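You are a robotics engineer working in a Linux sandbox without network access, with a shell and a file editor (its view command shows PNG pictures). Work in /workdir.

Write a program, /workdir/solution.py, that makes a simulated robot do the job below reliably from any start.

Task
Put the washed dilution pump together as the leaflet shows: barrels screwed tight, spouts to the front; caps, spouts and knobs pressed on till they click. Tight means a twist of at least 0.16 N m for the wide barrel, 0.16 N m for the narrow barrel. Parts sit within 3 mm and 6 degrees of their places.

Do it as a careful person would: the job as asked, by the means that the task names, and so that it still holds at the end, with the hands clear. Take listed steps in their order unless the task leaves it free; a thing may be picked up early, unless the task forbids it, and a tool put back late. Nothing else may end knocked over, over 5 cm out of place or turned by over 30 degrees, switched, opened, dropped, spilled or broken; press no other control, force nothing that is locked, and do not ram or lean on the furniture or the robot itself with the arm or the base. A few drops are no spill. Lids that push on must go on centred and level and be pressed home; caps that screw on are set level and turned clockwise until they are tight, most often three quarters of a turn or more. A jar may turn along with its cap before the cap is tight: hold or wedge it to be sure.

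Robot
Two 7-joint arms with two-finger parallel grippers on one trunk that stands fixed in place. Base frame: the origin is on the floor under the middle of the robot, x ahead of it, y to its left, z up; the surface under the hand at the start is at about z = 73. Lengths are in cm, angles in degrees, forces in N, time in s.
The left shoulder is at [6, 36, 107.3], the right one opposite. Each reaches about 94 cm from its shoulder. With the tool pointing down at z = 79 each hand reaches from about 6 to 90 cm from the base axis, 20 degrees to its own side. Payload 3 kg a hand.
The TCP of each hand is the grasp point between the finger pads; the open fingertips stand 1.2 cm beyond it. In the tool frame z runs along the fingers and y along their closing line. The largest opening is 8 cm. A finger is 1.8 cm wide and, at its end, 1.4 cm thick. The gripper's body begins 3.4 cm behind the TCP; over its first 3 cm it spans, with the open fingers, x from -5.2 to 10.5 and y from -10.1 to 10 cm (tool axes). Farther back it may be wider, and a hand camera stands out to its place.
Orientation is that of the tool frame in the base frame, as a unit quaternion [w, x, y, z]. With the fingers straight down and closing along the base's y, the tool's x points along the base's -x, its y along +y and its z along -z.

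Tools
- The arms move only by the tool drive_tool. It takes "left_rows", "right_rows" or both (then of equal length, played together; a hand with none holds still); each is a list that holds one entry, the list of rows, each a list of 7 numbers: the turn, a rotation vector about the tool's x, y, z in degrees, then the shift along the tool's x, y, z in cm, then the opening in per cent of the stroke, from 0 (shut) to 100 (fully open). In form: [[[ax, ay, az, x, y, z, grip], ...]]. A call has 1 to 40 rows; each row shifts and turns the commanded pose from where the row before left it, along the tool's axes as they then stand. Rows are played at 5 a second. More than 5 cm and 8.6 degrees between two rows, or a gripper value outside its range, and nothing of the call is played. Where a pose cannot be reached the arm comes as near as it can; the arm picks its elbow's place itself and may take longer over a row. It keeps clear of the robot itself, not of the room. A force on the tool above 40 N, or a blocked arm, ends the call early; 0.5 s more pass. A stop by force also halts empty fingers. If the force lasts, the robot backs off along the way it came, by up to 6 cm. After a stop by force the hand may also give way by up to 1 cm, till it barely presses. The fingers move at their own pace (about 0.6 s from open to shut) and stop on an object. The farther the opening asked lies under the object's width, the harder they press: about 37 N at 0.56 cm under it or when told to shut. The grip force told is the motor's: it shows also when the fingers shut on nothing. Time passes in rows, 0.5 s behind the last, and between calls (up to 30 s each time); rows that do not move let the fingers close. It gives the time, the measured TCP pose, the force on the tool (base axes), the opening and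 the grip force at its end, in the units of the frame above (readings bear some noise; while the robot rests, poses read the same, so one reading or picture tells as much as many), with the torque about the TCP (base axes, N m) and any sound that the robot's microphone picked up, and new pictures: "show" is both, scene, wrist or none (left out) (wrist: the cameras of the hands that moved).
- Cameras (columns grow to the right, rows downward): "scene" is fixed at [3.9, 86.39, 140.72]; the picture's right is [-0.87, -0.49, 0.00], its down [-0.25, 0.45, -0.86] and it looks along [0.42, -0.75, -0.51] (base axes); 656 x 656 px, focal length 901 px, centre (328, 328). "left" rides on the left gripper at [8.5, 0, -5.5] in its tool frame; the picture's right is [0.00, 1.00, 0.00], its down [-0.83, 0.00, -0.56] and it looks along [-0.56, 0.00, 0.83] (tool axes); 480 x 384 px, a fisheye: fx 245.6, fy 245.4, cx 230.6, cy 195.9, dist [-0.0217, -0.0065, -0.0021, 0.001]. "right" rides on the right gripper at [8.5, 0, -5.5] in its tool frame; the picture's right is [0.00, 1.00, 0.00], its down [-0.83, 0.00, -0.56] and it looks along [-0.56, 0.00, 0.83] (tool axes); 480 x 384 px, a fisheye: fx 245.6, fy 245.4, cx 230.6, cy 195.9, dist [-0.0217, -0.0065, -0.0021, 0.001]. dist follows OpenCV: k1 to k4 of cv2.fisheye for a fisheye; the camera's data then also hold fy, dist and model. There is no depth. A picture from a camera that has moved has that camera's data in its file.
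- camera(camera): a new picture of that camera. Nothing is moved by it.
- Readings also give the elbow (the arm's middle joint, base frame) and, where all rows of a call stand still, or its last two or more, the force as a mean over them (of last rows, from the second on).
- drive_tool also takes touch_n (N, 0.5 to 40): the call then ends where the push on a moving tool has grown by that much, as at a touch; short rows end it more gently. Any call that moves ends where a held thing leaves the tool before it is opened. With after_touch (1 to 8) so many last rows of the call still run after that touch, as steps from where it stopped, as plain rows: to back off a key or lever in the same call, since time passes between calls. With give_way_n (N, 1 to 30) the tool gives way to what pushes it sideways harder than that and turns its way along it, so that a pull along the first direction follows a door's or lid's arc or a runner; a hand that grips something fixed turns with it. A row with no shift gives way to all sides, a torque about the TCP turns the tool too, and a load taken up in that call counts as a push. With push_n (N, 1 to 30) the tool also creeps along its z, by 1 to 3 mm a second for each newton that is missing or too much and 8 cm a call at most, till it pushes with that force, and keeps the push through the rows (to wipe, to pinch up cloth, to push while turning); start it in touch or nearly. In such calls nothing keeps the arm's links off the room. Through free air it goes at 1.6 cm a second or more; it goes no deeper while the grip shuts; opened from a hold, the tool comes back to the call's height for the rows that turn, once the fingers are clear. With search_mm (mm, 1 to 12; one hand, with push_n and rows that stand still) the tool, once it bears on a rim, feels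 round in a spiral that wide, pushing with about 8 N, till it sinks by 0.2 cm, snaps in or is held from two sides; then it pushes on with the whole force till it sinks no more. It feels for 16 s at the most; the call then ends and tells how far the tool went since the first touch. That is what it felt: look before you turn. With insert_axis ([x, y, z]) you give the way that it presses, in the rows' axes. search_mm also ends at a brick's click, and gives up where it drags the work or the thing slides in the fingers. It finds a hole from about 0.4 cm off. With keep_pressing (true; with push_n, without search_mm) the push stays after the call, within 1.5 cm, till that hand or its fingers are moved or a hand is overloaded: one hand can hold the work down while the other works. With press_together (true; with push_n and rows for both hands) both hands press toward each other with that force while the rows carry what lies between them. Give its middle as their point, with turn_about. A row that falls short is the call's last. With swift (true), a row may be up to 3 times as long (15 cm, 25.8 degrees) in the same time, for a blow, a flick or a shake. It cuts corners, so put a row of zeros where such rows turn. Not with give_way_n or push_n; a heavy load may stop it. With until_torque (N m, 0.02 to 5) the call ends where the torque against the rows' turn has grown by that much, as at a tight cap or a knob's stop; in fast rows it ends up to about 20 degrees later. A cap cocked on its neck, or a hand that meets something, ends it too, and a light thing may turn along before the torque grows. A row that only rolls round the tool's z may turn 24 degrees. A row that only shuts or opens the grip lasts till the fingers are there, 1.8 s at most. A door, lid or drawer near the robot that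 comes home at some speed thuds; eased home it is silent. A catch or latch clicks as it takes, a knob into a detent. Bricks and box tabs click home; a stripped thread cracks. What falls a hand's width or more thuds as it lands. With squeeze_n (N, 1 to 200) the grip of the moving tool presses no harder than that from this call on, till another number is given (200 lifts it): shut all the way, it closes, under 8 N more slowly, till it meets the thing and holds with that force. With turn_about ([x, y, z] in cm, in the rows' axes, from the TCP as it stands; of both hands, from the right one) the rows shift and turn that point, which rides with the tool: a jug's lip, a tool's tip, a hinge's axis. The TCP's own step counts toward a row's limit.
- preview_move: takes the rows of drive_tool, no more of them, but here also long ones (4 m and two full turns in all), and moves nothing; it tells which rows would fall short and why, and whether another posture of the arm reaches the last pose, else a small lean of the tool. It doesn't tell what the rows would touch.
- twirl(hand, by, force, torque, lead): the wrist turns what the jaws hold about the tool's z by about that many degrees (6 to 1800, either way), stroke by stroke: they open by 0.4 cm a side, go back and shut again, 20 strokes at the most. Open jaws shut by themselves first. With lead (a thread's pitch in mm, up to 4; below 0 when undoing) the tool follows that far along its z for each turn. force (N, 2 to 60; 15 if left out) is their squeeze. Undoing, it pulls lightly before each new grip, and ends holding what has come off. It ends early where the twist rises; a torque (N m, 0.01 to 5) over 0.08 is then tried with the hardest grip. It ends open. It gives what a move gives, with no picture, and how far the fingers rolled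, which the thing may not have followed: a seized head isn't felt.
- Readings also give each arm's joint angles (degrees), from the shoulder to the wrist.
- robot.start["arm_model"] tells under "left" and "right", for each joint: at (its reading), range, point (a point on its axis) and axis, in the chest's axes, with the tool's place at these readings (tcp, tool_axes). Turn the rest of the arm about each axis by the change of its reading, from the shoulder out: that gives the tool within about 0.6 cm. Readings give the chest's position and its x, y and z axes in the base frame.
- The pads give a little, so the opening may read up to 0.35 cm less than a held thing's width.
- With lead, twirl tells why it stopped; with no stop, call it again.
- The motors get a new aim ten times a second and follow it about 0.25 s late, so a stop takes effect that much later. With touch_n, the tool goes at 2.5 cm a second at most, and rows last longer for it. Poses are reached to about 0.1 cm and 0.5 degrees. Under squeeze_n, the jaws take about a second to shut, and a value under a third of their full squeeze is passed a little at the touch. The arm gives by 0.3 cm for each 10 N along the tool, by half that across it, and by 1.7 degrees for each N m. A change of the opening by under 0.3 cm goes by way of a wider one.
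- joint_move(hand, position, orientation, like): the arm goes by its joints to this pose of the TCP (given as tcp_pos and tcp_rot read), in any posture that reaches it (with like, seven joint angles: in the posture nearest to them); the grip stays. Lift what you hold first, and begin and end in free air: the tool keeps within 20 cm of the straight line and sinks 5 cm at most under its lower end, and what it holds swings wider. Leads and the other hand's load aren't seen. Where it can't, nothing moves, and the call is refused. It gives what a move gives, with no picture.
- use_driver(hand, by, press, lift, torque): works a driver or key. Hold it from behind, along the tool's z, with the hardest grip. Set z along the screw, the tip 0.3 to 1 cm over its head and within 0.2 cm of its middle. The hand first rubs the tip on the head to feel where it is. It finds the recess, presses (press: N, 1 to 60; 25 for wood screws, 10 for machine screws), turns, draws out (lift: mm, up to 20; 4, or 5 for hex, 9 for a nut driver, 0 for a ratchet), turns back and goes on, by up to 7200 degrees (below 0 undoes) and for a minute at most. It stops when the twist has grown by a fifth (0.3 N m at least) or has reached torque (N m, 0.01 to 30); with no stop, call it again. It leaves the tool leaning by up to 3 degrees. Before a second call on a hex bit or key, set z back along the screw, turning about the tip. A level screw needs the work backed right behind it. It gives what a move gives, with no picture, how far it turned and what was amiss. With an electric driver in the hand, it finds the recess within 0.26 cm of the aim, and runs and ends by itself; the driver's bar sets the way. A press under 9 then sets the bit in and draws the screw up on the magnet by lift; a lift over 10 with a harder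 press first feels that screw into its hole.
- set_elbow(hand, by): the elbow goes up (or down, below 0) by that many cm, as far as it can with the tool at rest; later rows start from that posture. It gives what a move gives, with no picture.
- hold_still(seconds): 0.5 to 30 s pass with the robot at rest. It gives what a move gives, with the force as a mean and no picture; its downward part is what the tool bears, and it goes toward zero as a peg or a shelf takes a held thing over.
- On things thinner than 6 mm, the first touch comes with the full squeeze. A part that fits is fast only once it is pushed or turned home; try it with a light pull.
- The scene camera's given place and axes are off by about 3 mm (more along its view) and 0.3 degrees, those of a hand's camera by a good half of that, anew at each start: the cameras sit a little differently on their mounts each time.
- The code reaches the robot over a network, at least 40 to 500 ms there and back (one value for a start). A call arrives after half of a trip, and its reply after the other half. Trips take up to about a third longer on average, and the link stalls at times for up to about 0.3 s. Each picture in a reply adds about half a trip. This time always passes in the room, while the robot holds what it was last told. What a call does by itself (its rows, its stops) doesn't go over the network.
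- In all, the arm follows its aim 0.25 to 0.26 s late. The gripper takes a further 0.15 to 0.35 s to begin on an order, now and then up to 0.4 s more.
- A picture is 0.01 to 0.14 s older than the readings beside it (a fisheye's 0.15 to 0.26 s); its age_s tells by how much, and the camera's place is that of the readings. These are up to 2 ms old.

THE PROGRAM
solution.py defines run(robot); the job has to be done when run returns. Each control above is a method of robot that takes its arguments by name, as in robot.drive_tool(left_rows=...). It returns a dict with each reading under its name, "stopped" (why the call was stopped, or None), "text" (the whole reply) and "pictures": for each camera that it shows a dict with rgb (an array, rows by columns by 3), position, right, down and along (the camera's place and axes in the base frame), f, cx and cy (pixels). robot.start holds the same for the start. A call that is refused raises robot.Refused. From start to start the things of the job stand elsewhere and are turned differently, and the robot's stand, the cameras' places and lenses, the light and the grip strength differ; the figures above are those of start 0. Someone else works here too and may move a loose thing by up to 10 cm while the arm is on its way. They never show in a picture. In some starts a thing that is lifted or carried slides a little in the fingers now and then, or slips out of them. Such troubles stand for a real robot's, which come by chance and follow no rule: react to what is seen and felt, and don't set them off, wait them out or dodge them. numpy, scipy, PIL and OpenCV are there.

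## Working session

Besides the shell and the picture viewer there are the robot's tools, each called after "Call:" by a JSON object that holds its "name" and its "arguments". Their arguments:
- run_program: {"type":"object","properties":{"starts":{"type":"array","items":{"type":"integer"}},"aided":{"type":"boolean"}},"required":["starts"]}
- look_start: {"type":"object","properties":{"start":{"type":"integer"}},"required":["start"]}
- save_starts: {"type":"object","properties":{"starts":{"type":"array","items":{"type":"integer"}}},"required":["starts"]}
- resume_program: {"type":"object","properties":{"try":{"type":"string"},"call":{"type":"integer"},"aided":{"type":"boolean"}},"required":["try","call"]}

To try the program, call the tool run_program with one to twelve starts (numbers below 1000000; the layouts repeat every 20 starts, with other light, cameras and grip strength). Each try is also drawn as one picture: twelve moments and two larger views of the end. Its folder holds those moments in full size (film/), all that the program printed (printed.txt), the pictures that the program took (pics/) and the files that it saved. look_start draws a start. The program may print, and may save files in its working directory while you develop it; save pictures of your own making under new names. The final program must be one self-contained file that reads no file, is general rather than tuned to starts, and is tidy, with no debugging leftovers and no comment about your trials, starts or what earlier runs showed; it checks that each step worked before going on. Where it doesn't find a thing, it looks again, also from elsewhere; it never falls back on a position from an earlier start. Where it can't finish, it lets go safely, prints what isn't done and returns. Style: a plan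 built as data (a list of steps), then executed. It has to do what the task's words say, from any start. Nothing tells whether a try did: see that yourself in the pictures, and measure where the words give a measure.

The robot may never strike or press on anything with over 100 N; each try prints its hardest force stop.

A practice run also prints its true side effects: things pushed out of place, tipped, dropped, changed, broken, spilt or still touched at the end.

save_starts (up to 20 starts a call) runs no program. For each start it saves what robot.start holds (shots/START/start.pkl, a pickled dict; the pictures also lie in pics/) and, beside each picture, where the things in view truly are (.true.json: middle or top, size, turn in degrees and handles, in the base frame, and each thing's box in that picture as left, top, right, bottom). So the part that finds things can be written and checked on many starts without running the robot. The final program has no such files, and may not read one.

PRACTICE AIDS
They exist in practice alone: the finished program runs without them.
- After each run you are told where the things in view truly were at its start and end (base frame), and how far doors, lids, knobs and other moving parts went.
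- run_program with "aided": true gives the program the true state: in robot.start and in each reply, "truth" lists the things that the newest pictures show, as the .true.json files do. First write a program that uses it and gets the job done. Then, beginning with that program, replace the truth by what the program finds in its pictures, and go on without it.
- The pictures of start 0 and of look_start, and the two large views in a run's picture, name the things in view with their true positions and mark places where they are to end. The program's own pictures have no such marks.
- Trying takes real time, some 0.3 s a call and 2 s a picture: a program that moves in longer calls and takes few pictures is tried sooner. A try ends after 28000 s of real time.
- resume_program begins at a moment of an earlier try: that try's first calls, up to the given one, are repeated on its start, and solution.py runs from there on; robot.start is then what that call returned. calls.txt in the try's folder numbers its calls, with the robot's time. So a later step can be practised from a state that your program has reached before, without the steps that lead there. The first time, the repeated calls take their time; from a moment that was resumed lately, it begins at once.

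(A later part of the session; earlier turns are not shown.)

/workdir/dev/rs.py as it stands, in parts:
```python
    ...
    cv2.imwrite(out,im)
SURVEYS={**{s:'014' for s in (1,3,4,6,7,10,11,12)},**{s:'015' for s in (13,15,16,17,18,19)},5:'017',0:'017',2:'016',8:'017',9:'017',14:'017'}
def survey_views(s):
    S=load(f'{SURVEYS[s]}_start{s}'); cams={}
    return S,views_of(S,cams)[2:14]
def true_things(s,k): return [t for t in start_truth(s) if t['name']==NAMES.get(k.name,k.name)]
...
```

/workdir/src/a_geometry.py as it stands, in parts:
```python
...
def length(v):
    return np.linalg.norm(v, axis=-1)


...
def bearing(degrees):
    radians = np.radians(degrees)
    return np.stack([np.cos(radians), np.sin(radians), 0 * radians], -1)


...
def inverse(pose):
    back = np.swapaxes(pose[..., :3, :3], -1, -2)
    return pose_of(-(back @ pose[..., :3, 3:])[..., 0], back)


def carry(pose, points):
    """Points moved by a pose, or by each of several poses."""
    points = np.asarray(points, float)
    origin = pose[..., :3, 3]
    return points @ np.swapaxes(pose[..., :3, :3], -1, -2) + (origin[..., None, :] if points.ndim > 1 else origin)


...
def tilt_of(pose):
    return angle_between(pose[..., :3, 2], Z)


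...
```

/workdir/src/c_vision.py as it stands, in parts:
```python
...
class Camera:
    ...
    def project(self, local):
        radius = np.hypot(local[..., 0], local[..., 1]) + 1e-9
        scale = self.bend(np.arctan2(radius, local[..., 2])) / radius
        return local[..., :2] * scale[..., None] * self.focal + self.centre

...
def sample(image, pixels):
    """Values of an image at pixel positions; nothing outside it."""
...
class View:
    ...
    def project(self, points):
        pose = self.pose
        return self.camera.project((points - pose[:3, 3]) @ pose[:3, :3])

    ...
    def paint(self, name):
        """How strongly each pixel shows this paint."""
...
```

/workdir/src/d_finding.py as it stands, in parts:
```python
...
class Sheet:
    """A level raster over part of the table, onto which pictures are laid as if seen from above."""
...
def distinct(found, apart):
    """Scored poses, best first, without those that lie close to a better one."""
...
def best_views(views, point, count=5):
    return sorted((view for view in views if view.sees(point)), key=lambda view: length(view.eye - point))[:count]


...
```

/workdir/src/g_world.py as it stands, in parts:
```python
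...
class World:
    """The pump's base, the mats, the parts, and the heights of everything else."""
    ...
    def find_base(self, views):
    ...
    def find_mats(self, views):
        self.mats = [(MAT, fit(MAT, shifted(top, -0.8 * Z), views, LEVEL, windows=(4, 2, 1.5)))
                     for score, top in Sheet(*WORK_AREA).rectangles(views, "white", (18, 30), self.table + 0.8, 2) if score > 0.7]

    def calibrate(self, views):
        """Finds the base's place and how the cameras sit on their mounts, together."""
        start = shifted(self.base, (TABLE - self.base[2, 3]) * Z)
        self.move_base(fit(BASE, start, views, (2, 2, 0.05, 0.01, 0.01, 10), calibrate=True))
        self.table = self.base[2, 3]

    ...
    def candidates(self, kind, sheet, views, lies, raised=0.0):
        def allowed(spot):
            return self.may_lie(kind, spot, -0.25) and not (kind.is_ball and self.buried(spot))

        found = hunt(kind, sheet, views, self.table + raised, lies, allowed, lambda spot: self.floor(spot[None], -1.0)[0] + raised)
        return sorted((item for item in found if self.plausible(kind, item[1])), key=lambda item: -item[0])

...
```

```bash
cd /workdir; sed -i "s/5:'017',0:'017',2:'016',8:'017',9:'017',14:'017'}/5:'011',0:'016',2:'016',8:'010',9:'016'}/" dev/rs.py; cat > /tmp/a.py <<'P'
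from dev.rs import *
cv2.setNumThreads(1)
def white(view,k,pose):
    r=k.mark[1]; eye=carry(inverse(pose),view.eye)
    pts=carry(pose,0.7*r*bearing(np.array(ROUND))+(1.3 if eye[2]>0 else 0.2)*Z)
    L=view.paint('white'); ok=cv2.resize(view.depth,L.shape[::-1],interpolation=0)>100
    v=np.median(sample(L,view.project(pts)))
    return v, v-np.percentile(L[ok],15), v-np.percentile(L[ok],98)
for s in map(int,sys.argv[1:]):
    S,vs=survey_views(s)
    W=World(PLAN); W.find_base(vs); W.calibrate(vs); W.find_mats(vs)
    for k in (WIDE_PLUNGER,NARROW_PLUNGER):
        T=np.array(true_things(s,k)[0]['centre'])
        for sc,p in distinct(W.candidates(k,Sheet(*WORK_AREA),vs,[0*Z,*k.lies]),2.5):
            m=carry(p,k.shape.middle); near=best_views(vs,m)
            if sc>.3: print(s,k.name[:4],'TRUE ' if length(m-T)<2 else 'false',round(sc,2),np.round(m),round(tilt_of(p)),np.median([white(v,k,p) for v in near],0),np.min([white(v,k,p) for v in near],0),flush=True)
P
dev/py /tmp/a.py 0 1 2 3 4 5 6 7 8 9 > /tmp/o1 & dev/py /tmp/a.py 10 11 12 13 15 16 17 18 19 > /tmp/o2; wait; cat /tmp/o1 /tmp/o2 | sort -k3,3 -k1,1n
```

```text
0 narr TRUE  0.56 [ 68. -18.  79.] 0 [ 6.36  1.31 -0.29] [ 6.19  1.08 -0.44]
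0 wide TRUE  0.73 [34.  5. 78.] 0 [ 6.33  1.47 -0.2 ] [ 6.09  1.23 -0.45]
1 narr TRUE  0.53 [ 68. -17.  79.] 0 [ 6.16  1.3  -0.31] [ 6.03  1.13 -0.49]
1 wide TRUE  0.67 [47. 21. 79.] 0 [ 6.26  1.5  -0.03] [ 5.72  0.84 -0.74]
2 narr TRUE  0.55 [ 73. -14.  79.] 0 [ 6.25  1.32 -0.26] [ 6.16  1.24 -0.31]
2 wide TRUE  0.67 [48. 21. 78.] 18 [ 6.36  1.51 -0.01] [ 5.61  0.75 -0.97]
3 narr TRUE  0.57 [ 78. -19.  79.] 0 [ 6.44  1.45 -0.17] [ 6.28  1.22 -0.36]
3 wide TRUE  0.62 [41. 21. 78.] 1 [6.48 1.63 0.13] [ 5.88  0.97 -0.33]
4 narr TRUE  0.55 [ 68. -19.  79.] 0 [ 6.22  1.31 -0.38] [ 5.97  0.97 -0.66]
4 wide TRUE  0.66 [58. 37. 79.] 0 [ 6.47  1.48 -0.07] [ 5.9   0.94 -0.55]
5 narr TRUE  0.54 [ 67. -19.  79.] 0 [ 6.1   1.26 -0.37] [ 5.9   0.92 -0.63]
5 wide TRUE  0.71 [71. 12. 78.] 0 [ 6.43  1.49 -0.05] [ 5.7   0.76 -0.73]
6 narr TRUE  0.55 [ 69. -27.  79.] 1 [ 6.03  1.4  -0.43] [ 5.79  1.09 -0.57]
6 wide TRUE  0.66 [60. 27. 79.] 1 [6.29 1.6  0.06] [ 5.63  1.09 -0.42]
7 narr TRUE  0.56 [ 73. -24.  79.] 0 [ 6.31  1.32 -0.3 ] [ 6.19  1.3  -0.41]
7 wide TRUE  0.66 [62. 27. 79.] 0 [ 6.55  1.56 -0.02] [ 5.92  0.98 -0.32]
8 narr TRUE  0.55 [ 68. -19.  79.] 0 [ 5.98  1.26 -0.4 ] [ 5.82  1.12 -0.49]
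8 wide TRUE  0.65 [60. 38. 79.] 1 [6.57 1.49 0.01] [ 6.14  1.08 -0.32]
9 narr TRUE  0.54 [ 67. -18.  79.] 0 [ 6.38  1.27 -0.26] [ 5.94  0.92 -0.66]
9 wide TRUE  0.68 [64. 35. 79.] 0 [6.6  1.45 0.03] [ 6.02  0.8  -0.57]
10 narr TRUE  0.53 [ 68. -19.  79.] 0 [ 5.87  1.27 -0.43] [ 5.82  1.02 -0.63]
10 wide TRUE  0.67 [44. 18. 78.] 19 [ 6.27  1.61 -0.08] [ 6.12  1.24 -0.21]
11 narr TRUE  0.57 [ 68. -19.  79.] 0 [ 6.06  1.3  -0.39] [ 5.9   1.18 -0.47]
11 wide TRUE  0.7 [73. 17. 78.] 0 [ 6.34  1.48 -0.02] [ 6.24  1.38 -0.16]
12 narr TRUE  0.55 [ 67. -17.  79.] 0 [ 6.    1.32 -0.39] [ 5.73  1.03 -0.66]
12 wide TRUE  0.68 [34. 39. 78.] 1 [ 5.82  1.13 -0.55] [ 5.59  1.13 -0.7 ]
13 narr TRUE  0.53 [ 73. -25.  79.] 0 [ 6.2   1.39 -0.33] [ 6.16  1.29 -0.42]
13 wide TRUE  0.69 [55.  5. 79.] 0 [ 6.46  1.64 -0.1 ] [ 5.8   0.9  -0.69]
15 narr TRUE  0.57 [ 73. -23.  79.] 0 [ 6.17  1.37 -0.29] [ 6.06  1.32 -0.37]
15 wide TRUE  0.77 [33. 22. 78.] 0 [ 6.28  1.44 -0.15] [ 6.09  1.43 -0.28]
16 narr TRUE  0.55 [ 78. -19.  79.] 0 [ 6.08  1.39 -0.19] [ 5.88  1.23 -0.48]
16 wide TRUE  0.67 [64. 28. 79.] 0 [6.28 1.59 0.01] [ 5.78  1.08 -0.44]
17 narr TRUE  0.55 [ 79. -19.  79.] 0 [ 6.33  1.41 -0.18] [ 6.18  1.19 -0.43]
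17 wide TRUE  0.62 [58. 14. 79.] 0 [ 6.35  1.54 -0.1 ] [ 5.91  1.08 -0.52]
18 narr TRUE  0.52 [67. 24. 79.] 0 [ 6.2   1.26 -0.41] [ 6.09  1.08 -0.54]
18 wide TRUE  0.58 [ 86. -36.  78.] 18 [ 6.58  1.52 -0.01] [ 6.56  1.51 -0.05]
19 narr TRUE  0.55 [ 73. -24.  79.] 0 [ 6.23  1.36 -0.31] [ 6.09  1.28 -0.45]
19 wide TRUE  0.65 [83.  1. 78.] 0 [ 6.5   1.56 -0.01] [ 6.42  1.54 -0.06]
0 narr false 0.32 [34.  3. 78.] 17 [ 6.22  1.36 -0.28] [ 6.16  1.29 -0.39]
0 narr false 0.34 [55. 42. 78.] 1 [ 5.55  0.55 -0.89] [ 5.52  0.52 -1.  ]
0 narr false 0.36 [ 87. -32.  78.] 17 [ 6.47  1.41 -0.12] [ 6.21  1.23 -0.34]
0 wide false 0.39 [70.  1. 79.] 1 [ 5.73  0.71 -0.82] [ 5.52  0.47 -1.09]
0 wide false 0.47 [63. 47. 78.] 1 [ 5.88  0.86 -0.59] [ 5.77  0.78 -0.77]
0 wide false 0.49 [ 51. -36.  78.] 0 [ 5.9   0.97 -0.71] [ 5.87  0.79 -0.77]
1 narr false 0.3 [89. 14. 78.] 1 [ 6.17  1.3  -0.28] [ 5.98  1.18 -0.34]
1 narr false 0.32 [ 86. -26.  78.] 1 [ 6.28  1.37 -0.17] [ 6.14  1.3  -0.31]
1 wide false 0.46 [63. 47. 78.] 2 [ 5.66  0.89 -0.62] [ 5.64  0.73 -0.8 ]
1 wide false 0.52 [ 51. -36.  78.] 0 [ 5.76  0.98 -0.81] [ 5.63  0.8  -0.84]
1 wide false 0.56 [ 75. -31.  78.] 1 [ 5.99  1.17 -0.48] [ 5.85  0.92 -0.7 ]
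2 narr false 0.33 [95. 19. 78.] 1 [ 6.28  1.4  -0.1 ] [ 6.25  1.32 -0.15]
2 narr false 0.41 [47. 29. 79.] 1 [ 5.64  0.81 -0.74] [ 5.14  0.18 -1.27]
2 narr false 0.44 [73. 23. 78.] 1 [ 5.69  0.76 -0.69] [ 5.33  0.34 -1.22]
2 wide false 0.44 [ 69. -31.  78.] 18 [ 5.8   0.85 -0.71] [ 5.65  0.77 -0.92]
2 wide false 0.54 [ 56. -30.  78.] 2 [ 5.78  0.92 -0.76] [ 5.75  0.77 -0.79]
2 wide false 0.56 [ 60. -22.  78.] 17 [ 6.04  1.06 -0.47] [ 5.67  0.78 -0.91]
3 narr false 0.3 [56. 37. 78.] 0 [ 5.72  0.91 -0.59] [ 5.12  0.18 -1.33]
3 narr false 0.34 [ 98. -26.  78.] 18 [ 6.52  1.46 -0.11] [ 6.41  1.43 -0.24]
3 narr false 0.36 [81.  5. 79.] 1 [ 5.86  0.87 -0.75] [ 5.62  0.69 -0.82]
3 wide false 0.41 [87. 46. 78.] 18 [ 6.13  1.17 -0.37] [ 6.03  1.12 -0.41]
3 wide false 0.51 [ 61. -35.  78.] 1 [ 5.95  0.89 -0.63] [ 5.85  0.78 -0.73]
3 wide false 0.52 [ 80. -31.  78.] 1 [ 6.15  1.09 -0.49] [ 6.08  1.02 -0.53]
4 narr false 0.38 [ 89. -28.  78.] 18 [ 6.44  1.44 -0.17] [ 6.34  1.38 -0.18]
4 narr false 0.47 [ 65. -31.  78.] 17 [ 5.52  0.71 -0.96] [ 5.45  0.46 -1.17]
4 wide false 0.4 [ 64. -37.  78.] 2 [ 5.75  0.81 -0.86] [ 5.62  0.62 -1.  ]
4 wide false 0.48 [77. 10. 78.] 1 [ 6.11  1.08 -0.48] [ 5.97  1.01 -0.51]
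4 wide false 0.5 [63. 47. 78.] 2 [ 5.8   0.87 -0.61] [ 5.77  0.73 -0.82]
4 wide false 0.52 [ 51. -36.  78.] 1 [ 5.78  0.97 -0.79] [ 5.63  0.7  -0.98]
5 narr false 0.31 [84. 17. 78.] 2 [ 6.09  1.22 -0.29] [ 6.07  1.16 -0.38]
5 narr false 0.33 [ 87. -24.  78.] 19 [ 6.24  1.35 -0.25] [ 6.11  1.26 -0.37]
5 wide false 0.39 [ 64. -37.  78.] 1 [ 5.7   0.85 -0.75] [ 5.59  0.68 -0.89]
5 wide false 0.45 [79.  6. 79.] 1 [ 5.94  1.04 -0.47] [ 5.73  0.79 -0.69]
5 wide false 0.47 [63. 47. 78.] 1 [ 5.75  0.92 -0.57] [ 5.69  0.79 -0.69]
5 wide false 0.53 [ 51. -35.  78.] 2 [ 5.69  0.97 -0.82] [ 5.6   0.75 -0.85]
6 narr false 0.35 [ 86. -36.  78.] 1 [ 6.1   1.41 -0.38] [ 5.91  1.25 -0.43]
6 narr false 0.4 [68.  1. 78.] 17 [ 5.15  0.47 -1.14] [ 4.95  0.31 -1.39]
6 wide false 0.49 [63. 37. 78.] 1 [ 5.6   0.96 -0.63] [ 5.47  0.78 -0.83]
6 wide false 0.52 [ 51. -45.  78.] 2 [ 5.55  0.96 -0.84] [ 5.51  0.75 -0.92]
7 narr false 0.31 [92. 12. 78.] 2 [ 6.35  1.35 -0.23] [ 6.17  1.22 -0.35]
7 narr false 0.32 [ 63. -42.  78.] 17 [ 5.99  0.99 -0.63] [ 5.86  0.89 -0.73]
7 narr false 0.32 [ 89. -27.  78.] 0 [ 6.42  1.41 -0.18] [ 6.36  1.37 -0.21]
7 wide false 0.49 [68. 42. 78.] 1 [ 5.88  0.87 -0.61] [ 5.74  0.79 -0.78]
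7 wide false 0.53 [ 56. -40.  78.] 1 [ 5.84  0.94 -0.77] [ 5.75  0.82 -0.85]
8 narr false 0.36 [ 87. -30.  78.] 18 [ 6.26  1.41 -0.2 ] [ 6.14  1.32 -0.23]
8 narr false 0.48 [ 64. -31.  78.] 2 [ 5.5   0.8  -0.87] [ 5.28  0.56 -1.05]
8 wide false 0.39 [63. -9. 79.] 1 [ 5.92  1.05 -0.45] [ 5.66  0.98 -0.65]
8 wide false 0.47 [63. 47. 78.] 0 [ 5.87  0.88 -0.61] [ 5.81  0.74 -0.75]
8 wide false 0.5 [ 51. -35.  78.] 1 [ 5.58  0.98 -0.79] [ 5.48  0.79 -0.87]
9 narr false 0.32 [ 88. -23.  78.] 1 [ 6.51  1.34 -0.09] [ 6.32  1.3  -0.28]
9 narr false 0.33 [88. 17. 78.] 2 [ 6.42  1.27 -0.18] [ 6.31  1.23 -0.25]
9 wide false 0.47 [63. 47. 78.] 1 [ 6.05  0.93 -0.51] [ 5.88  0.72 -0.68]
9 wide false 0.49 [ 51. -36.  78.] 0 [ 5.95  0.97 -0.71] [ 5.82  0.72 -0.81]
10 narr false 0.31 [ 86. -18.  78.] 0 [ 6.11  1.47 -0.19] [ 6.03  1.29 -0.36]
10 narr false 0.36 [51. 40. 78.] 0 [ 5.4   0.63 -0.94] [ 5.03  0.14 -1.44]
10 narr false 0.37 [74. 10. 79.] 1 [ 5.65  0.82 -0.76] [ 5.43  0.75 -0.93]
10 wide false 0.35 [ 87. -19.  78.] 18 [ 6.14  1.46 -0.22] [ 6.07  1.34 -0.31]
10 wide false 0.46 [63. 47. 78.] 1 [ 5.67  0.81 -0.69] [ 5.59  0.7  -0.95]
10 wide false 0.5 [ 51. -35.  78.] 1 [ 5.51  1.05 -0.83] [ 5.5   0.76 -0.94]
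11 narr false 0.3 [ 89. -26.  78.] 1 [ 6.25  1.44 -0.16] [ 6.18  1.38 -0.21]
11 narr false 0.31 [87. 13. 78.] 1 [ 6.01  1.21 -0.36] [ 5.97  1.12 -0.46]
11 narr false 0.32 [38.  1. 79.] 1 [ 5.27  0.58 -1.08] [ 4.81  0.26 -1.42]
11 narr false 0.42 [63.  4. 79.] 1 [ 5.36  0.67 -0.98] [ 5.27  0.42 -1.12]
11 wide false 0.42 [77. 47. 78.] 1 [ 6.05  1.2  -0.3 ] [ 5.85  1.05 -0.45]
11 wide false 0.48 [63. 47. 78.] 1 [ 5.71  0.96 -0.65] [ 5.6   0.75 -0.79]
11 wide false 0.5 [ 51. -35.  78.] 1 [ 5.62  0.97 -0.78] [ 5.55  0.79 -0.88]
12 narr false 0.37 [ 75. -30.  79.] 17 [ 5.21  0.62 -1.09] [ 4.98  0.29 -1.41]
12 narr false 0.44 [32. 15. 78.] 17 [ 5.13  0.57 -1.19] [ 4.73  0.26 -1.46]
12 narr false 0.46 [ 56. -28.  79.] 0 [ 5.32  0.73 -1.  ] [ 5.19  0.66 -1.08]
12 wide false 0.41 [76.  3. 79.] 0 [ 5.84  1.01 -0.56] [ 5.61  0.92 -0.78]
12 wide false 0.5 [ 51. -35.  78.] 1 [ 5.48  1.   -0.82] [ 5.46  0.77 -0.94]
12 wide false 0.5 [63. 47. 78.] 2 [ 5.77  0.87 -0.62] [ 5.67  0.73 -0.84]
13 narr false 0.32 [ 94. -23.  74.] 96 [ 6.32  1.43 -0.3 ] [ 6.14  1.27 -0.38]
13 narr false 0.33 [ 63. -42.  78.] 17 [ 5.82  0.98 -0.74] [ 5.73  0.86 -0.79]
13 wide false 0.49 [68. 42. 78.] 0 [ 5.79  0.89 -0.63] [ 5.66  0.78 -0.82]
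13 wide false 0.53 [ 56. -40.  78.] 2 [ 5.72  0.87 -0.81] [ 5.64  0.83 -0.86]
15 narr false 0.35 [ 93. -35.  78.] 3 [ 6.31  1.47 -0.14] [ 6.22  1.38 -0.24]
15 narr false 0.35 [34. 22. 78.] 1 [ 6.33  1.48 -0.1 ] [ 6.13  1.48 -0.25]
15 wide false 0.44 [80. 11. 78.] 1 [ 6.02  1.07 -0.44] [ 6.01  0.98 -0.56]
15 wide false 0.46 [68. 42. 78.] 1 [ 5.86  0.94 -0.64] [ 5.79  0.83 -0.75]
15 wide false 0.52 [ 56. -40.  78.] 1 [ 5.6   0.95 -0.77] [ 5.58  0.85 -0.82]
16 narr false 0.34 [ 97. -25.  78.] 18 [ 6.18  1.49 -0.14] [ 6.1   1.47 -0.29]
16 wide false 0.43 [73. 47. 78.] 1 [ 5.56  0.98 -0.66] [ 5.48  0.79 -0.79]
16 wide false 0.48 [87. 46. 78.] 17 [ 5.89  1.3  -0.39] [ 5.83  1.13 -0.47]
16 wide false 0.52 [ 61. -35.  78.] 2 [ 5.62  0.91 -0.73] [ 5.44  0.83 -0.84]
17 narr false 0.32 [100. -29.  74.] 96 [ 6.33  1.41 -0.18] [ 6.24  1.37 -0.36]
17 narr false 0.37 [91. 10. 78.] 0 [ 5.74  0.79 -0.76] [ 5.48  0.65 -0.96]
17 narr false 0.39 [70. 40. 79.] 19 [ 5.46  0.55 -0.97] [ 5.29  0.27 -1.21]
17 wide false 0.44 [73. 47. 78.] 0 [ 5.83  0.91 -0.59] [ 5.75  0.81 -0.73]
17 wide false 0.44 [75.  0. 79.] 1 [ 5.99  1.11 -0.52] [ 5.84  0.88 -0.69]
17 wide false 0.44 [87. 46. 78.] 1 [ 6.12  1.2  -0.38] [ 6.1   1.09 -0.47]
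17 wide false 0.53 [ 61. -36.  78.] 1 [ 5.77  0.87 -0.69] [ 5.71  0.76 -0.83]
18 narr false 0.32 [ 85. -34.  78.] 18 [ 6.48  1.46 -0.09] [ 6.24  1.23 -0.38]
18 narr false 0.33 [50. 33. 78.] 19 [ 6.27  1.33 -0.34] [ 6.06  1.   -0.55]
18 narr false 0.36 [83. 39. 78.] 1 [ 5.81  0.87 -0.78] [ 5.6   0.79 -0.9 ]
18 narr false 0.44 [63. -1. 78.] 1 [ 5.79  0.76 -0.75] [ 5.3   0.29 -1.27]
18 wide false 0.4 [56.  1. 78.] 0 [ 6.15  1.12 -0.39] [ 5.45  0.43 -1.13]
18 wide false 0.42 [ 72. -42.  78.] 1 [ 5.98  0.92 -0.53] [ 5.81  0.78 -0.77]
18 wide false 0.49 [84. 40. 77.] 1 [ 5.84  0.84 -0.71] [ 5.66  0.82 -0.85]
19 narr false 0.31 [46. 13. 78.] 18 [ 5.83  0.95 -0.67] [ 5.62  0.69 -0.79]
19 narr false 0.32 [ 92. -24.  78.] 2 [ 6.41  1.46 -0.13] [ 6.2   1.39 -0.34]
19 narr false 0.34 [94. 16. 78.] 2 [ 6.34  1.37 -0.2 ] [ 6.11  1.23 -0.31]
19 wide false 0.49 [67. 41. 78.] 19 [ 5.76  0.91 -0.63] [ 5.71  0.71 -0.89]
19 wide false 0.53 [ 56. -40.  78.] 2 [ 5.75  0.89 -0.81] [ 5.68  0.82 -0.84]
```

```bash
cd /workdir; cat > /tmp/a.py <<'P'
from dev.rs import *
cv2.setNumThreads(1)
def white(view,k,pose):
    r=k.mark[1]; eye=carry(inverse(pose),view.eye)
    pts=carry(pose,0.7*r*bearing(np.array(ROUND))+(1.3 if eye[2]>0 else 0.2)*Z)
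    rod=carry(pose,np.outer(np.arange(2,7.5,.25),Z))
    L=view.paint('white')
    a=sample(L,view.project(pts)); b=sample(L,view.project(rod))
    return np.median(a)-np.median(b), np.median(a)-np.percentile(b,25)
for s in map(int,sys.argv[1:]):
    S,vs=survey_views(s)
    W=World(PLAN); W.find_base(vs); W.calibrate(vs); W.find_mats(vs)
    for k in (WIDE_PLUNGER,NARROW_PLUNGER):
        T=np.array(true_things(s,k)[0]['centre'])
        for sc,p in distinct(W.candidates(k,Sheet(*WORK_AREA),vs,[0*Z,*k.lies]),2.5):
            m=carry(p,k.shape.middle); near=best_views(vs,m); w=[white(v,k,p) for v in near]
            if sc>.38: print(s,k.name[:4],'TRUE ' if length(m-T)<2 else 'false',round(sc,2),np.round(m),round(tilt_of(p)),np.mean(w,0),np.min(w,0),flush=True)
P
dev/py /tmp/a.py 0 1 2 3 4 5 6 7 8 9 > /tmp/o1 & dev/py /tmp/a.py 10 11 12 13 15 16 17 18 19 > /tmp/o2; wait; cat /tmp/o1 /tmp/o2 | sort -k3,3 -k1,1n | awk '{printf "%s | ", $0; if (NR%2==0) print ""}' | sed 's/  */ /g'
```

```text
0 narr TRUE 0.56 [ 68. -18. 79.] 0 [0.73 0.78] [0.63 0.7 ] | 0 wide TRUE 0.73 [34. 5. 78.] 0 [0.67 0.75] [0.36 0.44] | 
1 narr TRUE 0.53 [ 68. -17. 79.] 0 [0.69 0.77] [0.55 0.62] | 1 wide TRUE 0.67 [47. 21. 79.] 0 [0.62 0.73] [0.49 0.57] | 
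2 narr TRUE 0.55 [ 73. -14. 79.] 0 [0.66 0.75] [0.37 0.42] | 2 wide TRUE 0.67 [48. 21. 78.] 18 [0.68 0.89] [0.51 0.55] | 
3 narr TRUE 0.57 [ 78. -19. 79.] 0 [0.76 0.84] [0.53 0.59] | 3 wide TRUE 0.62 [41. 21. 78.] 1 [0.8 0.99] [0.7 0.77] | 
4 narr TRUE 0.55 [ 68. -19. 79.] 0 [0.71 0.78] [0.54 0.65] | 4 wide TRUE 0.66 [58. 37. 79.] 0 [0.63 0.73] [0.21 0.24] | 
5 narr TRUE 0.54 [ 67. -19. 79.] 0 [0.7 0.79] [0.59 0.66] | 5 wide TRUE 0.71 [71. 12. 78.] 0 [0.72 0.85] [0.4 0.48] | 
6 narr TRUE 0.55 [ 69. -27. 79.] 1 [0.6 0.72] [0.34 0.4 ] | 6 wide TRUE 0.66 [60. 27. 79.] 1 [0.66 0.8 ] [0.33 0.39] | 
7 narr TRUE 0.56 [ 73. -24. 79.] 0 [0.69 0.79] [0.55 0.65] | 7 wide TRUE 0.66 [62. 27. 79.] 0 [0.58 0.76] [0.42 0.57] | 
8 narr TRUE 0.55 [ 68. -19. 79.] 0 [0.75 0.83] [0.7 0.78] | 8 wide TRUE 0.65 [60. 38. 79.] 1 [0.58 0.71] [0.12 0.25] | 
9 narr TRUE 0.54 [ 67. -18. 79.] 0 [0.67 0.74] [0.49 0.57] | 9 wide TRUE 0.68 [64. 35. 79.] 0 [0.52 0.65] [0.29 0.31] | 
10 narr TRUE 0.53 [ 68. -19. 79.] 0 [0.7 0.8] [0.65 0.74] | 10 wide TRUE 0.67 [44. 18. 78.] 19 [0.62 0.75] [0.19 0.22] | 
11 narr TRUE 0.57 [ 68. -19. 79.] 0 [0.75 0.83] [0.67 0.78] | 11 wide TRUE 0.7 [73. 17. 78.] 0 [0.72 0.94] [0.23 0.35] | 
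12 narr TRUE 0.55 [ 67. -17. 79.] 0 [0.76 0.86] [0.6 0.69] | 12 wide TRUE 0.68 [34. 39. 78.] 1 [0.64 0.79] [0.25 0.4 ] | 
13 narr TRUE 0.53 [ 73. -25. 79.] 0 [0.69 0.78] [0.5 0.55] | 13 wide TRUE 0.69 [55. 5. 79.] 0 [0.69 0.87] [0.43 0.64] | 
15 narr TRUE 0.57 [ 73. -23. 79.] 0 [0.75 0.83] [0.62 0.73] | 15 wide TRUE 0.77 [33. 22. 78.] 0 [0.63 0.71] [0.42 0.46] | 
16 narr TRUE 0.55 [ 78. -19. 79.] 0 [0.73 0.8 ] [0.56 0.6 ] | 16 wide TRUE 0.67 [64. 28. 79.] 0 [0.62 0.79] [0.49 0.62] | 
17 narr TRUE 0.55 [ 79. -19. 79.] 0 [0.67 0.76] [0.39 0.48] | 17 wide TRUE 0.62 [58. 14. 79.] 0 [0.58 0.72] [-0.05 0.09] | 
18 narr TRUE 0.52 [67. 24. 79.] 0 [0.67 0.75] [0.52 0.63] | 18 wide TRUE 0.58 [ 86. -36. 78.] 18 [0.84 0.95] [0.57 0.74] | 
19 narr TRUE 0.55 [ 73. -24. 79.] 0 [0.66 0.75] [0.52 0.65] | 19 wide TRUE 0.65 [83. 1. 78.] 0 [0.71 0.84] [0.48 0.55] | 
0 wide false 0.39 [70. 1. 79.] 1 [0.35 0.59] [0. 0.05] | 0 wide false 0.47 [63. 47. 78.] 1 [0.09 0.27] [-0.04 0.08] | 
0 wide false 0.49 [ 51. -36. 78.] 0 [-0.1 -0.03] [-0.33 -0.26] | 1 wide false 0.46 [63. 47. 78.] 2 [0.15 0.26] [-0.01 0.21] | 
1 wide false 0.52 [ 51. -36. 78.] 0 [-0.1 -0.05] [-0.34 -0.28] | 1 wide false 0.56 [ 75. -31. 78.] 1 [0.88 1.08] [0.62 0.82] | 
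2 narr false 0.41 [47. 29. 79.] 1 [0.49 0.54] [0.12 0.16] | 2 narr false 0.44 [73. 23. 78.] 1 [0.43 0.55] [0.16 0.2 ] | 
2 wide false 0.44 [ 69. -31. 78.] 18 [0.15 0.24] [0.02 0.06] | 2 wide false 0.54 [ 56. -30. 78.] 2 [-0.14 -0.09] [-0.56 -0.56] | 
2 wide false 0.56 [ 60. -22. 78.] 17 [0.45 0.64] [-0.06 -0.05] | 3 wide false 0.41 [87. 46. 78.] 18 [-0.04 0.39] [-0.07 -0.07] | 
3 wide false 0.51 [ 61. -35. 78.] 1 [-0.04 0.05] [-0.19 -0.15] | 3 wide false 0.52 [ 80. -31. 78.] 1 [1.04 1.14] [0.72 0.78] | 
4 narr false 0.47 [ 65. -31. 78.] 17 [0.41 0.49] [-0.28 -0.25] | 4 wide false 0.4 [ 64. -37. 78.] 2 [0.01 0.06] [-0.14 -0.09] | 
4 wide false 0.48 [77. 10. 78.] 1 [0.58 0.73] [0.43 0.58] | 4 wide false 0.5 [63. 47. 78.] 2 [0.13 0.22] [0.03 0.13] | 
4 wide false 0.52 [ 51. -36. 78.] 1 [-0.08 -0.01] [-0.32 -0.28] | 5 wide false 0.39 [ 64. -37. 78.] 1 [0.05 0.11] [-0.06 0.03] | 
5 wide false 0.45 [79. 6. 79.] 1 [0.28 0.63] [0.15 0.3 ] | 5 wide false 0.47 [63. 47. 78.] 1 [0.2 0.37] [0.08 0.31] | 
5 wide false 0.53 [ 51. -35. 78.] 2 [-0.12 -0.07] [-0.23 -0.2 ] | 6 narr false 0.4 [68. 1. 78.] 17 [0.37 0.47] [-0.26 -0.24] | 
6 wide false 0.49 [63. 37. 78.] 1 [0.13 0.26] [0.01 0.17] | 6 wide false 0.52 [ 51. -45. 78.] 2 [0.03 0.08] [-0.02 0.01] | 
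7 wide false 0.49 [68. 42. 78.] 1 [0.1 0.38] [0.03 0.1 ] | 7 wide false 0.53 [ 56. -40. 78.] 1 [-0.05 0.01] [-0.14 -0.05] | 
8 narr false 0.48 [ 64. -31. 78.] 2 [0.56 0.65] [0.27 0.49] | 8 wide false 0.39 [63. -9. 79.] 1 [0.26 0.49] [0. 0.15] | 
8 wide false 0.47 [63. 47. 78.] 0 [0.07 0.23] [-0.04 0.02] | 8 wide false 0.5 [ 51. -35. 78.] 1 [-0.13 -0.06] [-0.32 -0.29] | 
9 wide false 0.47 [63. 47. 78.] 1 [0.17 0.33] [0.07 0.25] | 9 wide false 0.49 [ 51. -36. 78.] 0 [-0.08 -0.03] [-0.29 -0.26] | 
10 wide false 0.46 [63. 47. 78.] 1 [0.11 0.31] [0.02 0.15] | 10 wide false 0.5 [ 51. -35. 78.] 1 [-0.15 -0.08] [-0.38 -0.32] | 
11 narr false 0.42 [63. 4. 79.] 1 [0.39 0.59] [-0.05 0.29] | 11 wide false 0.42 [77. 47. 78.] 1 [-0.06 0.07] [-0.24 -0.21] | 
11 wide false 0.48 [63. 47. 78.] 1 [0.13 0.34] [-0.01 0.15] | 11 wide false 0.5 [ 51. -35. 78.] 1 [-0.11 -0.04] [-0.27 -0.18] | 
12 narr false 0.44 [32. 15. 78.] 17 [0.36 0.46] [0.11 0.18] | 12 narr false 0.46 [ 56. -28. 79.] 0 [0.41 0.51] [-0.09 0.23] | 
12 wide false 0.41 [76. 3. 79.] 0 [0.34 0.46] [0.06 0.15] | 12 wide false 0.5 [ 51. -35. 78.] 1 [-0.18 -0.1 ] [-0.47 -0.41] | 
12 wide false 0.5 [63. 47. 78.] 2 [0.12 0.23] [0.04 0.12] | 13 wide false 0.49 [68. 42. 78.] 0 [0.12 0.32] [-0.01 0.07] | 
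13 wide false 0.53 [ 56. -40. 78.] 2 [-0.06 -0. ] [-0.15 -0.11] | 15 wide false 0.44 [80. 11. 78.] 1 [0.63 0.81] [0.35 0.56] | 
15 wide false 0.46 [68. 42. 78.] 1 [0.17 0.37] [0.05 0.11] | 15 wide false 0.52 [ 56. -40. 78.] 1 [-0.16 -0.08] [-0.26 -0.12] | 
16 wide false 0.43 [73. 47. 78.] 1 [0.1 0.18] [0. 0.09] | 16 wide false 0.48 [87. 46. 78.] 17 [-0.03 0.25] [-0.1 0.01] | 
16 wide false 0.52 [ 61. -35. 78.] 2 [-0.09 -0.04] [-0.16 -0.12] | 17 narr false 0.39 [70. 40. 79.] 19 [0.49 0.55] [0.27 0.34] | 
17 wide false 0.44 [73. 47. 78.] 0 [0.13 0.21] [0.03 0.13] | 17 wide false 0.44 [75. 0. 79.] 1 [0.39 0.63] [0.03 0.07] | 
17 wide false 0.44 [87. 46. 78.] 1 [-0.02 0.16] [-0.08 -0.01] | 17 wide false 0.53 [ 61. -36. 78.] 1 [-0.06 0.01] [-0.11 -0.08] | 
18 narr false 0.44 [63. -1. 78.] 1 [0.48 0.61] [0.34 0.45] | 18 wide false 0.4 [56. 1. 78.] 0 [0.49 0.61] [0.04 0.28] | 
18 wide false 0.42 [ 72. -42. 78.] 1 [0.17 0.24] [0.01 0.09] | 18 wide false 0.49 [84. 40. 77.] 1 [-0.07 0. ] [-0.26 -0.19] | 
19 wide false 0.49 [67. 41. 78.] 19 [0.31 0.37] [0.23 0.28] | 19 wide false 0.53 [ 56. -40. 78.] 2 [-0.09 -0.04] [-0.2 -0.12] | 
```

```bash
cd /workdir; grep -h "  base " runs/0{19,2}*/log.txt | awk '{print $4,$5}' | sort | uniq -c | sort -k2 | head -50; grep "  base " runs/0{19,2}*/log.txt | grep -v "\[0. 0. 0.\]" | cut -c1-200 | head; cat src/f_robot.py
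```

```text
      1 -0.02->-0.02 False
     32 0.00->0.00 False
      1 0.03->0.03 False
      2 0.04->0.04 False
      1 0.08->0.08 False
      1 0.09->0.09 False
      2 0.10->0.10 False
      1 0.15->0.15 False
      3 0.19->0.19 False
      1 0.20->0.20 False
      1 0.22->0.22 False
      2 0.23->0.23 False
      1 0.26->0.26 True
      2 0.27->0.27 True
      3 0.28->0.28 True
      1 0.29->0.29 True
      4 0.30->0.30 True
      6 0.31->0.31 True
      2 0.32->0.32 True
     12 0.33->0.33 True
      7 0.34->0.34 True
      6 0.35->0.35 True
      1 0.54->0.65 True
      1 0.57->0.66 True
runs/020_start126/log.txt:[121 t550]   base 0.57->0.66 True [ 0.13  0.05 -0.  ] [(36, 'left')]
runs/023_start238/log.txt:[127 t444]   base 0.54->0.65 True [-0.13 -0.07  0.  ] [(41, 'left')]

# ----------------------------------------------------------------------------- arms and hands

STROKE = 8.0


class Trouble(Exception):
    """A step did not go as planned."""


class NoWay(Trouble):
    """A hand can't get to where it should."""


FAULTS = Trouble, ArithmeticError, LookupError, ValueError      # the last three come of pictures that show too little


class Arm:
    """The arm's own geometry, to judge which tool poses it reaches at ease."""
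    EASY = np.array([0.0, 25.0, 0.0, 100.0, 0.0, 55.0, 0.0])

    def __init__(self, model, chest):
        self.at = np.array(model["at"], float)
        self.low, self.high = np.array(model["range"], float).T
        self.points, self.axes = carry(chest, model["point"]), np.array(model["axis"]) @ chest[:3, :3].T
        self.tool = chest @ pose_of(model["tcp"], np.array(model["tool_axes"], float).T)
        self.hand = np.sign(self.axes[0, 2])
        self.mid_yaw = self.yaw(self.tool, 0) + self.hand * (self.at[6] - (self.low[6] + self.high[6]) / 2)

    def yaw(self, tools, middle=None):
        """The tool's turn about its own axis, counted from the arm's direction and within the wrist's range."""
        middle = self.mid_yaw if middle is None else middle
        upright = swing(tools[..., :3, 2], -Z) @ tools[..., :3, :3]
        return middle + wrap(heading(-upright[..., 0]) - heading(tools[..., :3, 3] - self.points[0]) - middle)

    def tool_at(self, positions, pointing, yaws):
        return pose_of(positions, swing(-Z, pointing) @ turn(Z, yaws + heading(positions - self.points[0])) @ DOWN)

    def forward(self, joints):
        moved, points, axes = np.eye(4) + np.zeros((len(joints), 4, 4)), [], []
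        for point, axis, change in zip(self.points, self.axes, (joints - self.at).T):
            points.append(carry(moved, point))
            axes.append(moved[:, :3, :3] @ axis)
            rot = turn(axis, change)
            moved = moved @ pose_of(point - rot @ point, rot)
        return moved @ self.tool, np.stack(points, 1), np.stack(axes, 1)

    def spheres(self, joints):
        """Middles of spheres that hold the arm, with the forearm's bow to one side, and, the last three, the hand."""
        tools, points, axes = self.forward(joints)
        forearm = np.linspace(points[:, 3], points[:, 4], 7, axis=1)
        bow = forearm[:, 4:] + self.hand * np.array([[3.5], [6.0], [7.0]]) * axes[:, 5:6]
        hand = carry(tools, [(0, 0, -27), (0, 0, -19), (0, 5, -7), (0, -5, -7), (5.5, 0, -7)])
        return np.concatenate([(points[:, 1:2] + points[:, 3:4]) / 2, forearm, bow, hand], 1)

    def posture(self, tools):
        """For each tool pose: how strained the arm is there (over 50: out of reach), and its joint angles."""
        joints = np.tile(self.EASY, (len(tools), 1))
        joints[:, 0] = self.hand * heading(tools[:, :3, 3] - self.points[0])
        joints[:, 6] = (self.low[6] + self.high[6]) / 2 - self.hand * (self.yaw(tools) - self.mid_yaw)
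        for settling in np.linspace(1, -0.5, 24).clip(0):
            reached, points, axes = self.forward(joints)
            miss = np.hstack([tools[:, :3, 3] - reached[:, :3, 3],
                              0.4 * turn_vector(tools[:, :3, :3] @ np.swapaxes(reached[:, :3, :3], 1, 2))])
            slope = np.concatenate([np.radians(np.cross(axes, reached[:, None, :3, 3] - points)), 0.4 * axes], 2)
            wish = 0.4 * (joints.clip(self.low + 20, self.high - 20) - joints)
            wish[:, 2] -= 0.15 * settling * joints[:, 2]
            left = miss - np.einsum("nj,njk->nk", settling * wish, slope)
            pull = np.linalg.solve(np.swapaxes(slope, 1, 2) @ slope + 0.002 * np.eye(6), left[..., None])
            step = settling * wish + (slope @ pull)[..., 0]
            step *= 25 / np.abs(step).max(1, keepdims=True).clip(25)
            joints = (joints + step).clip(self.low + 3, self.high - 3)
        cramped = ramp(np.minimum(joints - self.low, self.high - joints), 25, 3) ** 2
        crooked = ramp(np.abs(joints[:, 2]), 25, 90) + ramp(np.abs(joints[:, 4]), 45, 120) + ramp(joints[:, 5], 15, -10)
        stretched = ramp(joints[:, 3], 55, 30) ** 2
        return 100 * ramp(length(miss), 0.05, 0.3) + 4 * cramped.sum(1) + 2 * crooked + 5 * stretched, joints


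class Link:
    """The robot's calls, with the newest readings and the cameras."""

    def __init__(self, robot):
        self.robot, self.reading, self.cameras = robot, dict(robot.start), {}
        self.clicked = False
        chest = pose_of(self.reading["chest position"], np.array(self.reading["chest axes"], float).T)
        self.hands = [Hand(self, side, Arm(self.reading["arm_model"][side], chest)) for side in ("left", "right")]

    def call(self, control, **arguments):
        try:
            reply = getattr(self.robot, control)(**arguments)
        except self.robot.Refused as refusal:
            raise Trouble(f"{control} was refused: {refusal}") from refusal
        self.reading.update({key: value for key, value in reply.items() if value is not None})
        for sound in re.findall(r"snap|pop", "".join(re.findall(r"heard:.*", reply["text"]))):
            self.clicked = sound == "snap"
        return reply

    def views(self, reply):
        pictures = reply.get("pictures") or {}
        return [View(self.cameras.setdefault(hand.side, Camera(pictures[hand.side])), pictures[hand.side], hand.pose, hand.opening)
                for hand in self.hands if hand.side in pictures]

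    def drive(self, paths, rest=2, **options):
        """Moves hands along paths of tool poses, together, and lets them come to rest."""
        count = max(len(path) for path in paths.values()) + rest
        rows = {hand: hand.rows(path, count) for hand, path in paths.items()}
        calls = -(-count // 40)
        for call, chunk in enumerate(np.array_split(np.arange(count), calls), 1):
            given = {key: value for key, value in options.items() if key != "show" or call == calls}
            reply = self.call("drive_tool", **{f"{hand.side}_rows": [rows[hand][chunk].tolist()] for hand in rows}, **given)
            if reply.get("stopped"):
                break
        return reply


class Hand:
    def __init__(self, link, side, arm):
        self.link, self.side, self.arm = link, side, arm
        self.grip = 100.0

    def read(self, name):
        return np.array(self.link.reading[f"{self.side}_{name}"], float)

    @property
    def pose(self):
        return pose_of(self.read("tcp_pos"), Rotation.from_quat(np.roll(self.read("tcp_rot"), -1)).as_matrix())

    @property
    def opening(self):
        return float(self.read("opening"))

    @property
    def joints(self):
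        return self.read("joint angles")

    def rows(self, path, count=0):
        poses = np.concatenate([self.pose[None], path, np.repeat(path[-1:], max(0, count - len(path)), 0)])
        steps = inverse(poses[:-1]) @ poses[1:]
        return np.column_stack([turn_vector(steps[:, :3, :3]), steps[:, :3, 3], np.full(len(steps), self.grip)])

    def line(self, start, end, pitch=4.5, degrees=8.2, eased=True):
        """Tool poses from start to end, turning the way that the wrist's range allows."""
        ends = np.stack([start, end])
        yaws = self.arm.yaw(ends)
        angle = length(turn_vector(start[:3, :3].T @ end[:3, :3]))
        if angle < 15:
            yaws[1] = yaws[0] + wrap(yaws[1] - yaws[0])
        least = max(1, int(length(end[:3, 3] - start[:3, 3]) / pitch), int(angle / degrees))
        for count in itertools.count(least):
            share = np.linspace(0, 1, count + 1)
            if eased:
                share = share - 0.7 * np.sin(2 * np.pi * share) / (2 * np.pi) * min(1.0, 8 / count)
            poses = self.arm.tool_at(*[np.multiply.outer(1 - share, a) + np.multiply.outer(share, b)
                                       for a, b in (ends[:, :3, 3], ends[:, :3, 2], yaws)])
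            steps = inverse(poses[:-1]) @ poses[1:]
            if length(steps[:, :3, 3]).max() <= pitch and length(turn_vector(steps[:, :3, :3])).max() <= degrees:
                return poses[1:]

    def path(self, corners, pitch=4.5):
        """Poses along straight lines through the corners, with a short rest at each."""
        lines = [self.line(a, b, pitch, eased=pitch > 1) for a, b in zip([self.pose, *corners], corners)]
        return np.concatenate([np.concatenate([line, line[-1:]]) for line in lines])[:-1]

    def go(self, *corners, pitch=4.5, **options):
        return self.link.drive({self: self.path(corners, pitch)}, **options)

    def shift(self, by, **options):
        return self.go(shifted(self.pose, by), **options)

    def stay(self, rows=1, **options):
        return self.link.drive({self: self.pose[None]}, rest=rows - 1, **options)

    def open_to(self, width, rows=1):
        self.grip = float(np.clip(100 * width / STROKE, 0, 100))
        if self.stay(rows).get("stopped"):
            self.stay(rows)

    def ease_to(self, width):
        """Closes the fingers slowly, so that what they push along doesn't roll off."""
        grips = np.linspace(self.grip, 100 * width / STROKE, 1 + int((self.grip - 100 * width / STROKE) / 4.2))[1:]
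        self.link.call("drive_tool", **{f"{self.side}_rows": [[[0] * 6 + [grip] for grip in grips.tolist()]]})

    def swing_to(self, target, joints):
        x, y, z, w = Rotation.from_matrix(target[:3, :3]).as_quat().tolist()
        return self.link.call("joint_move", hand=self.side, position=target[:3, 3].tolist(), orientation=[w, x, y, z],
                              like=joints.tolist())

    def feel(self, target, pitch=0.5, touch=4.0, **options):
        """Goes slowly to the target, or till it touches something."""
        return self.go(target, pitch=pitch, touch_n=touch, **options)

    def push_down(self, force, rows=6, **options):
        return self.stay(rows, push_n=force, insert_axis=(-self.pose[2, :3]).tolist(), **options)

    def off(self, target):
        return length(target[:3, 3] - self.pose[:3, 3])

    def settle(self, target, within=0.12, tries=2):
        """Trims the tool's place, by its readings, till it is at the target."""
        for _ in range(tries):
            if self.off(target) < within or self.feel(target, 0.25).get("stopped"):
                break
```

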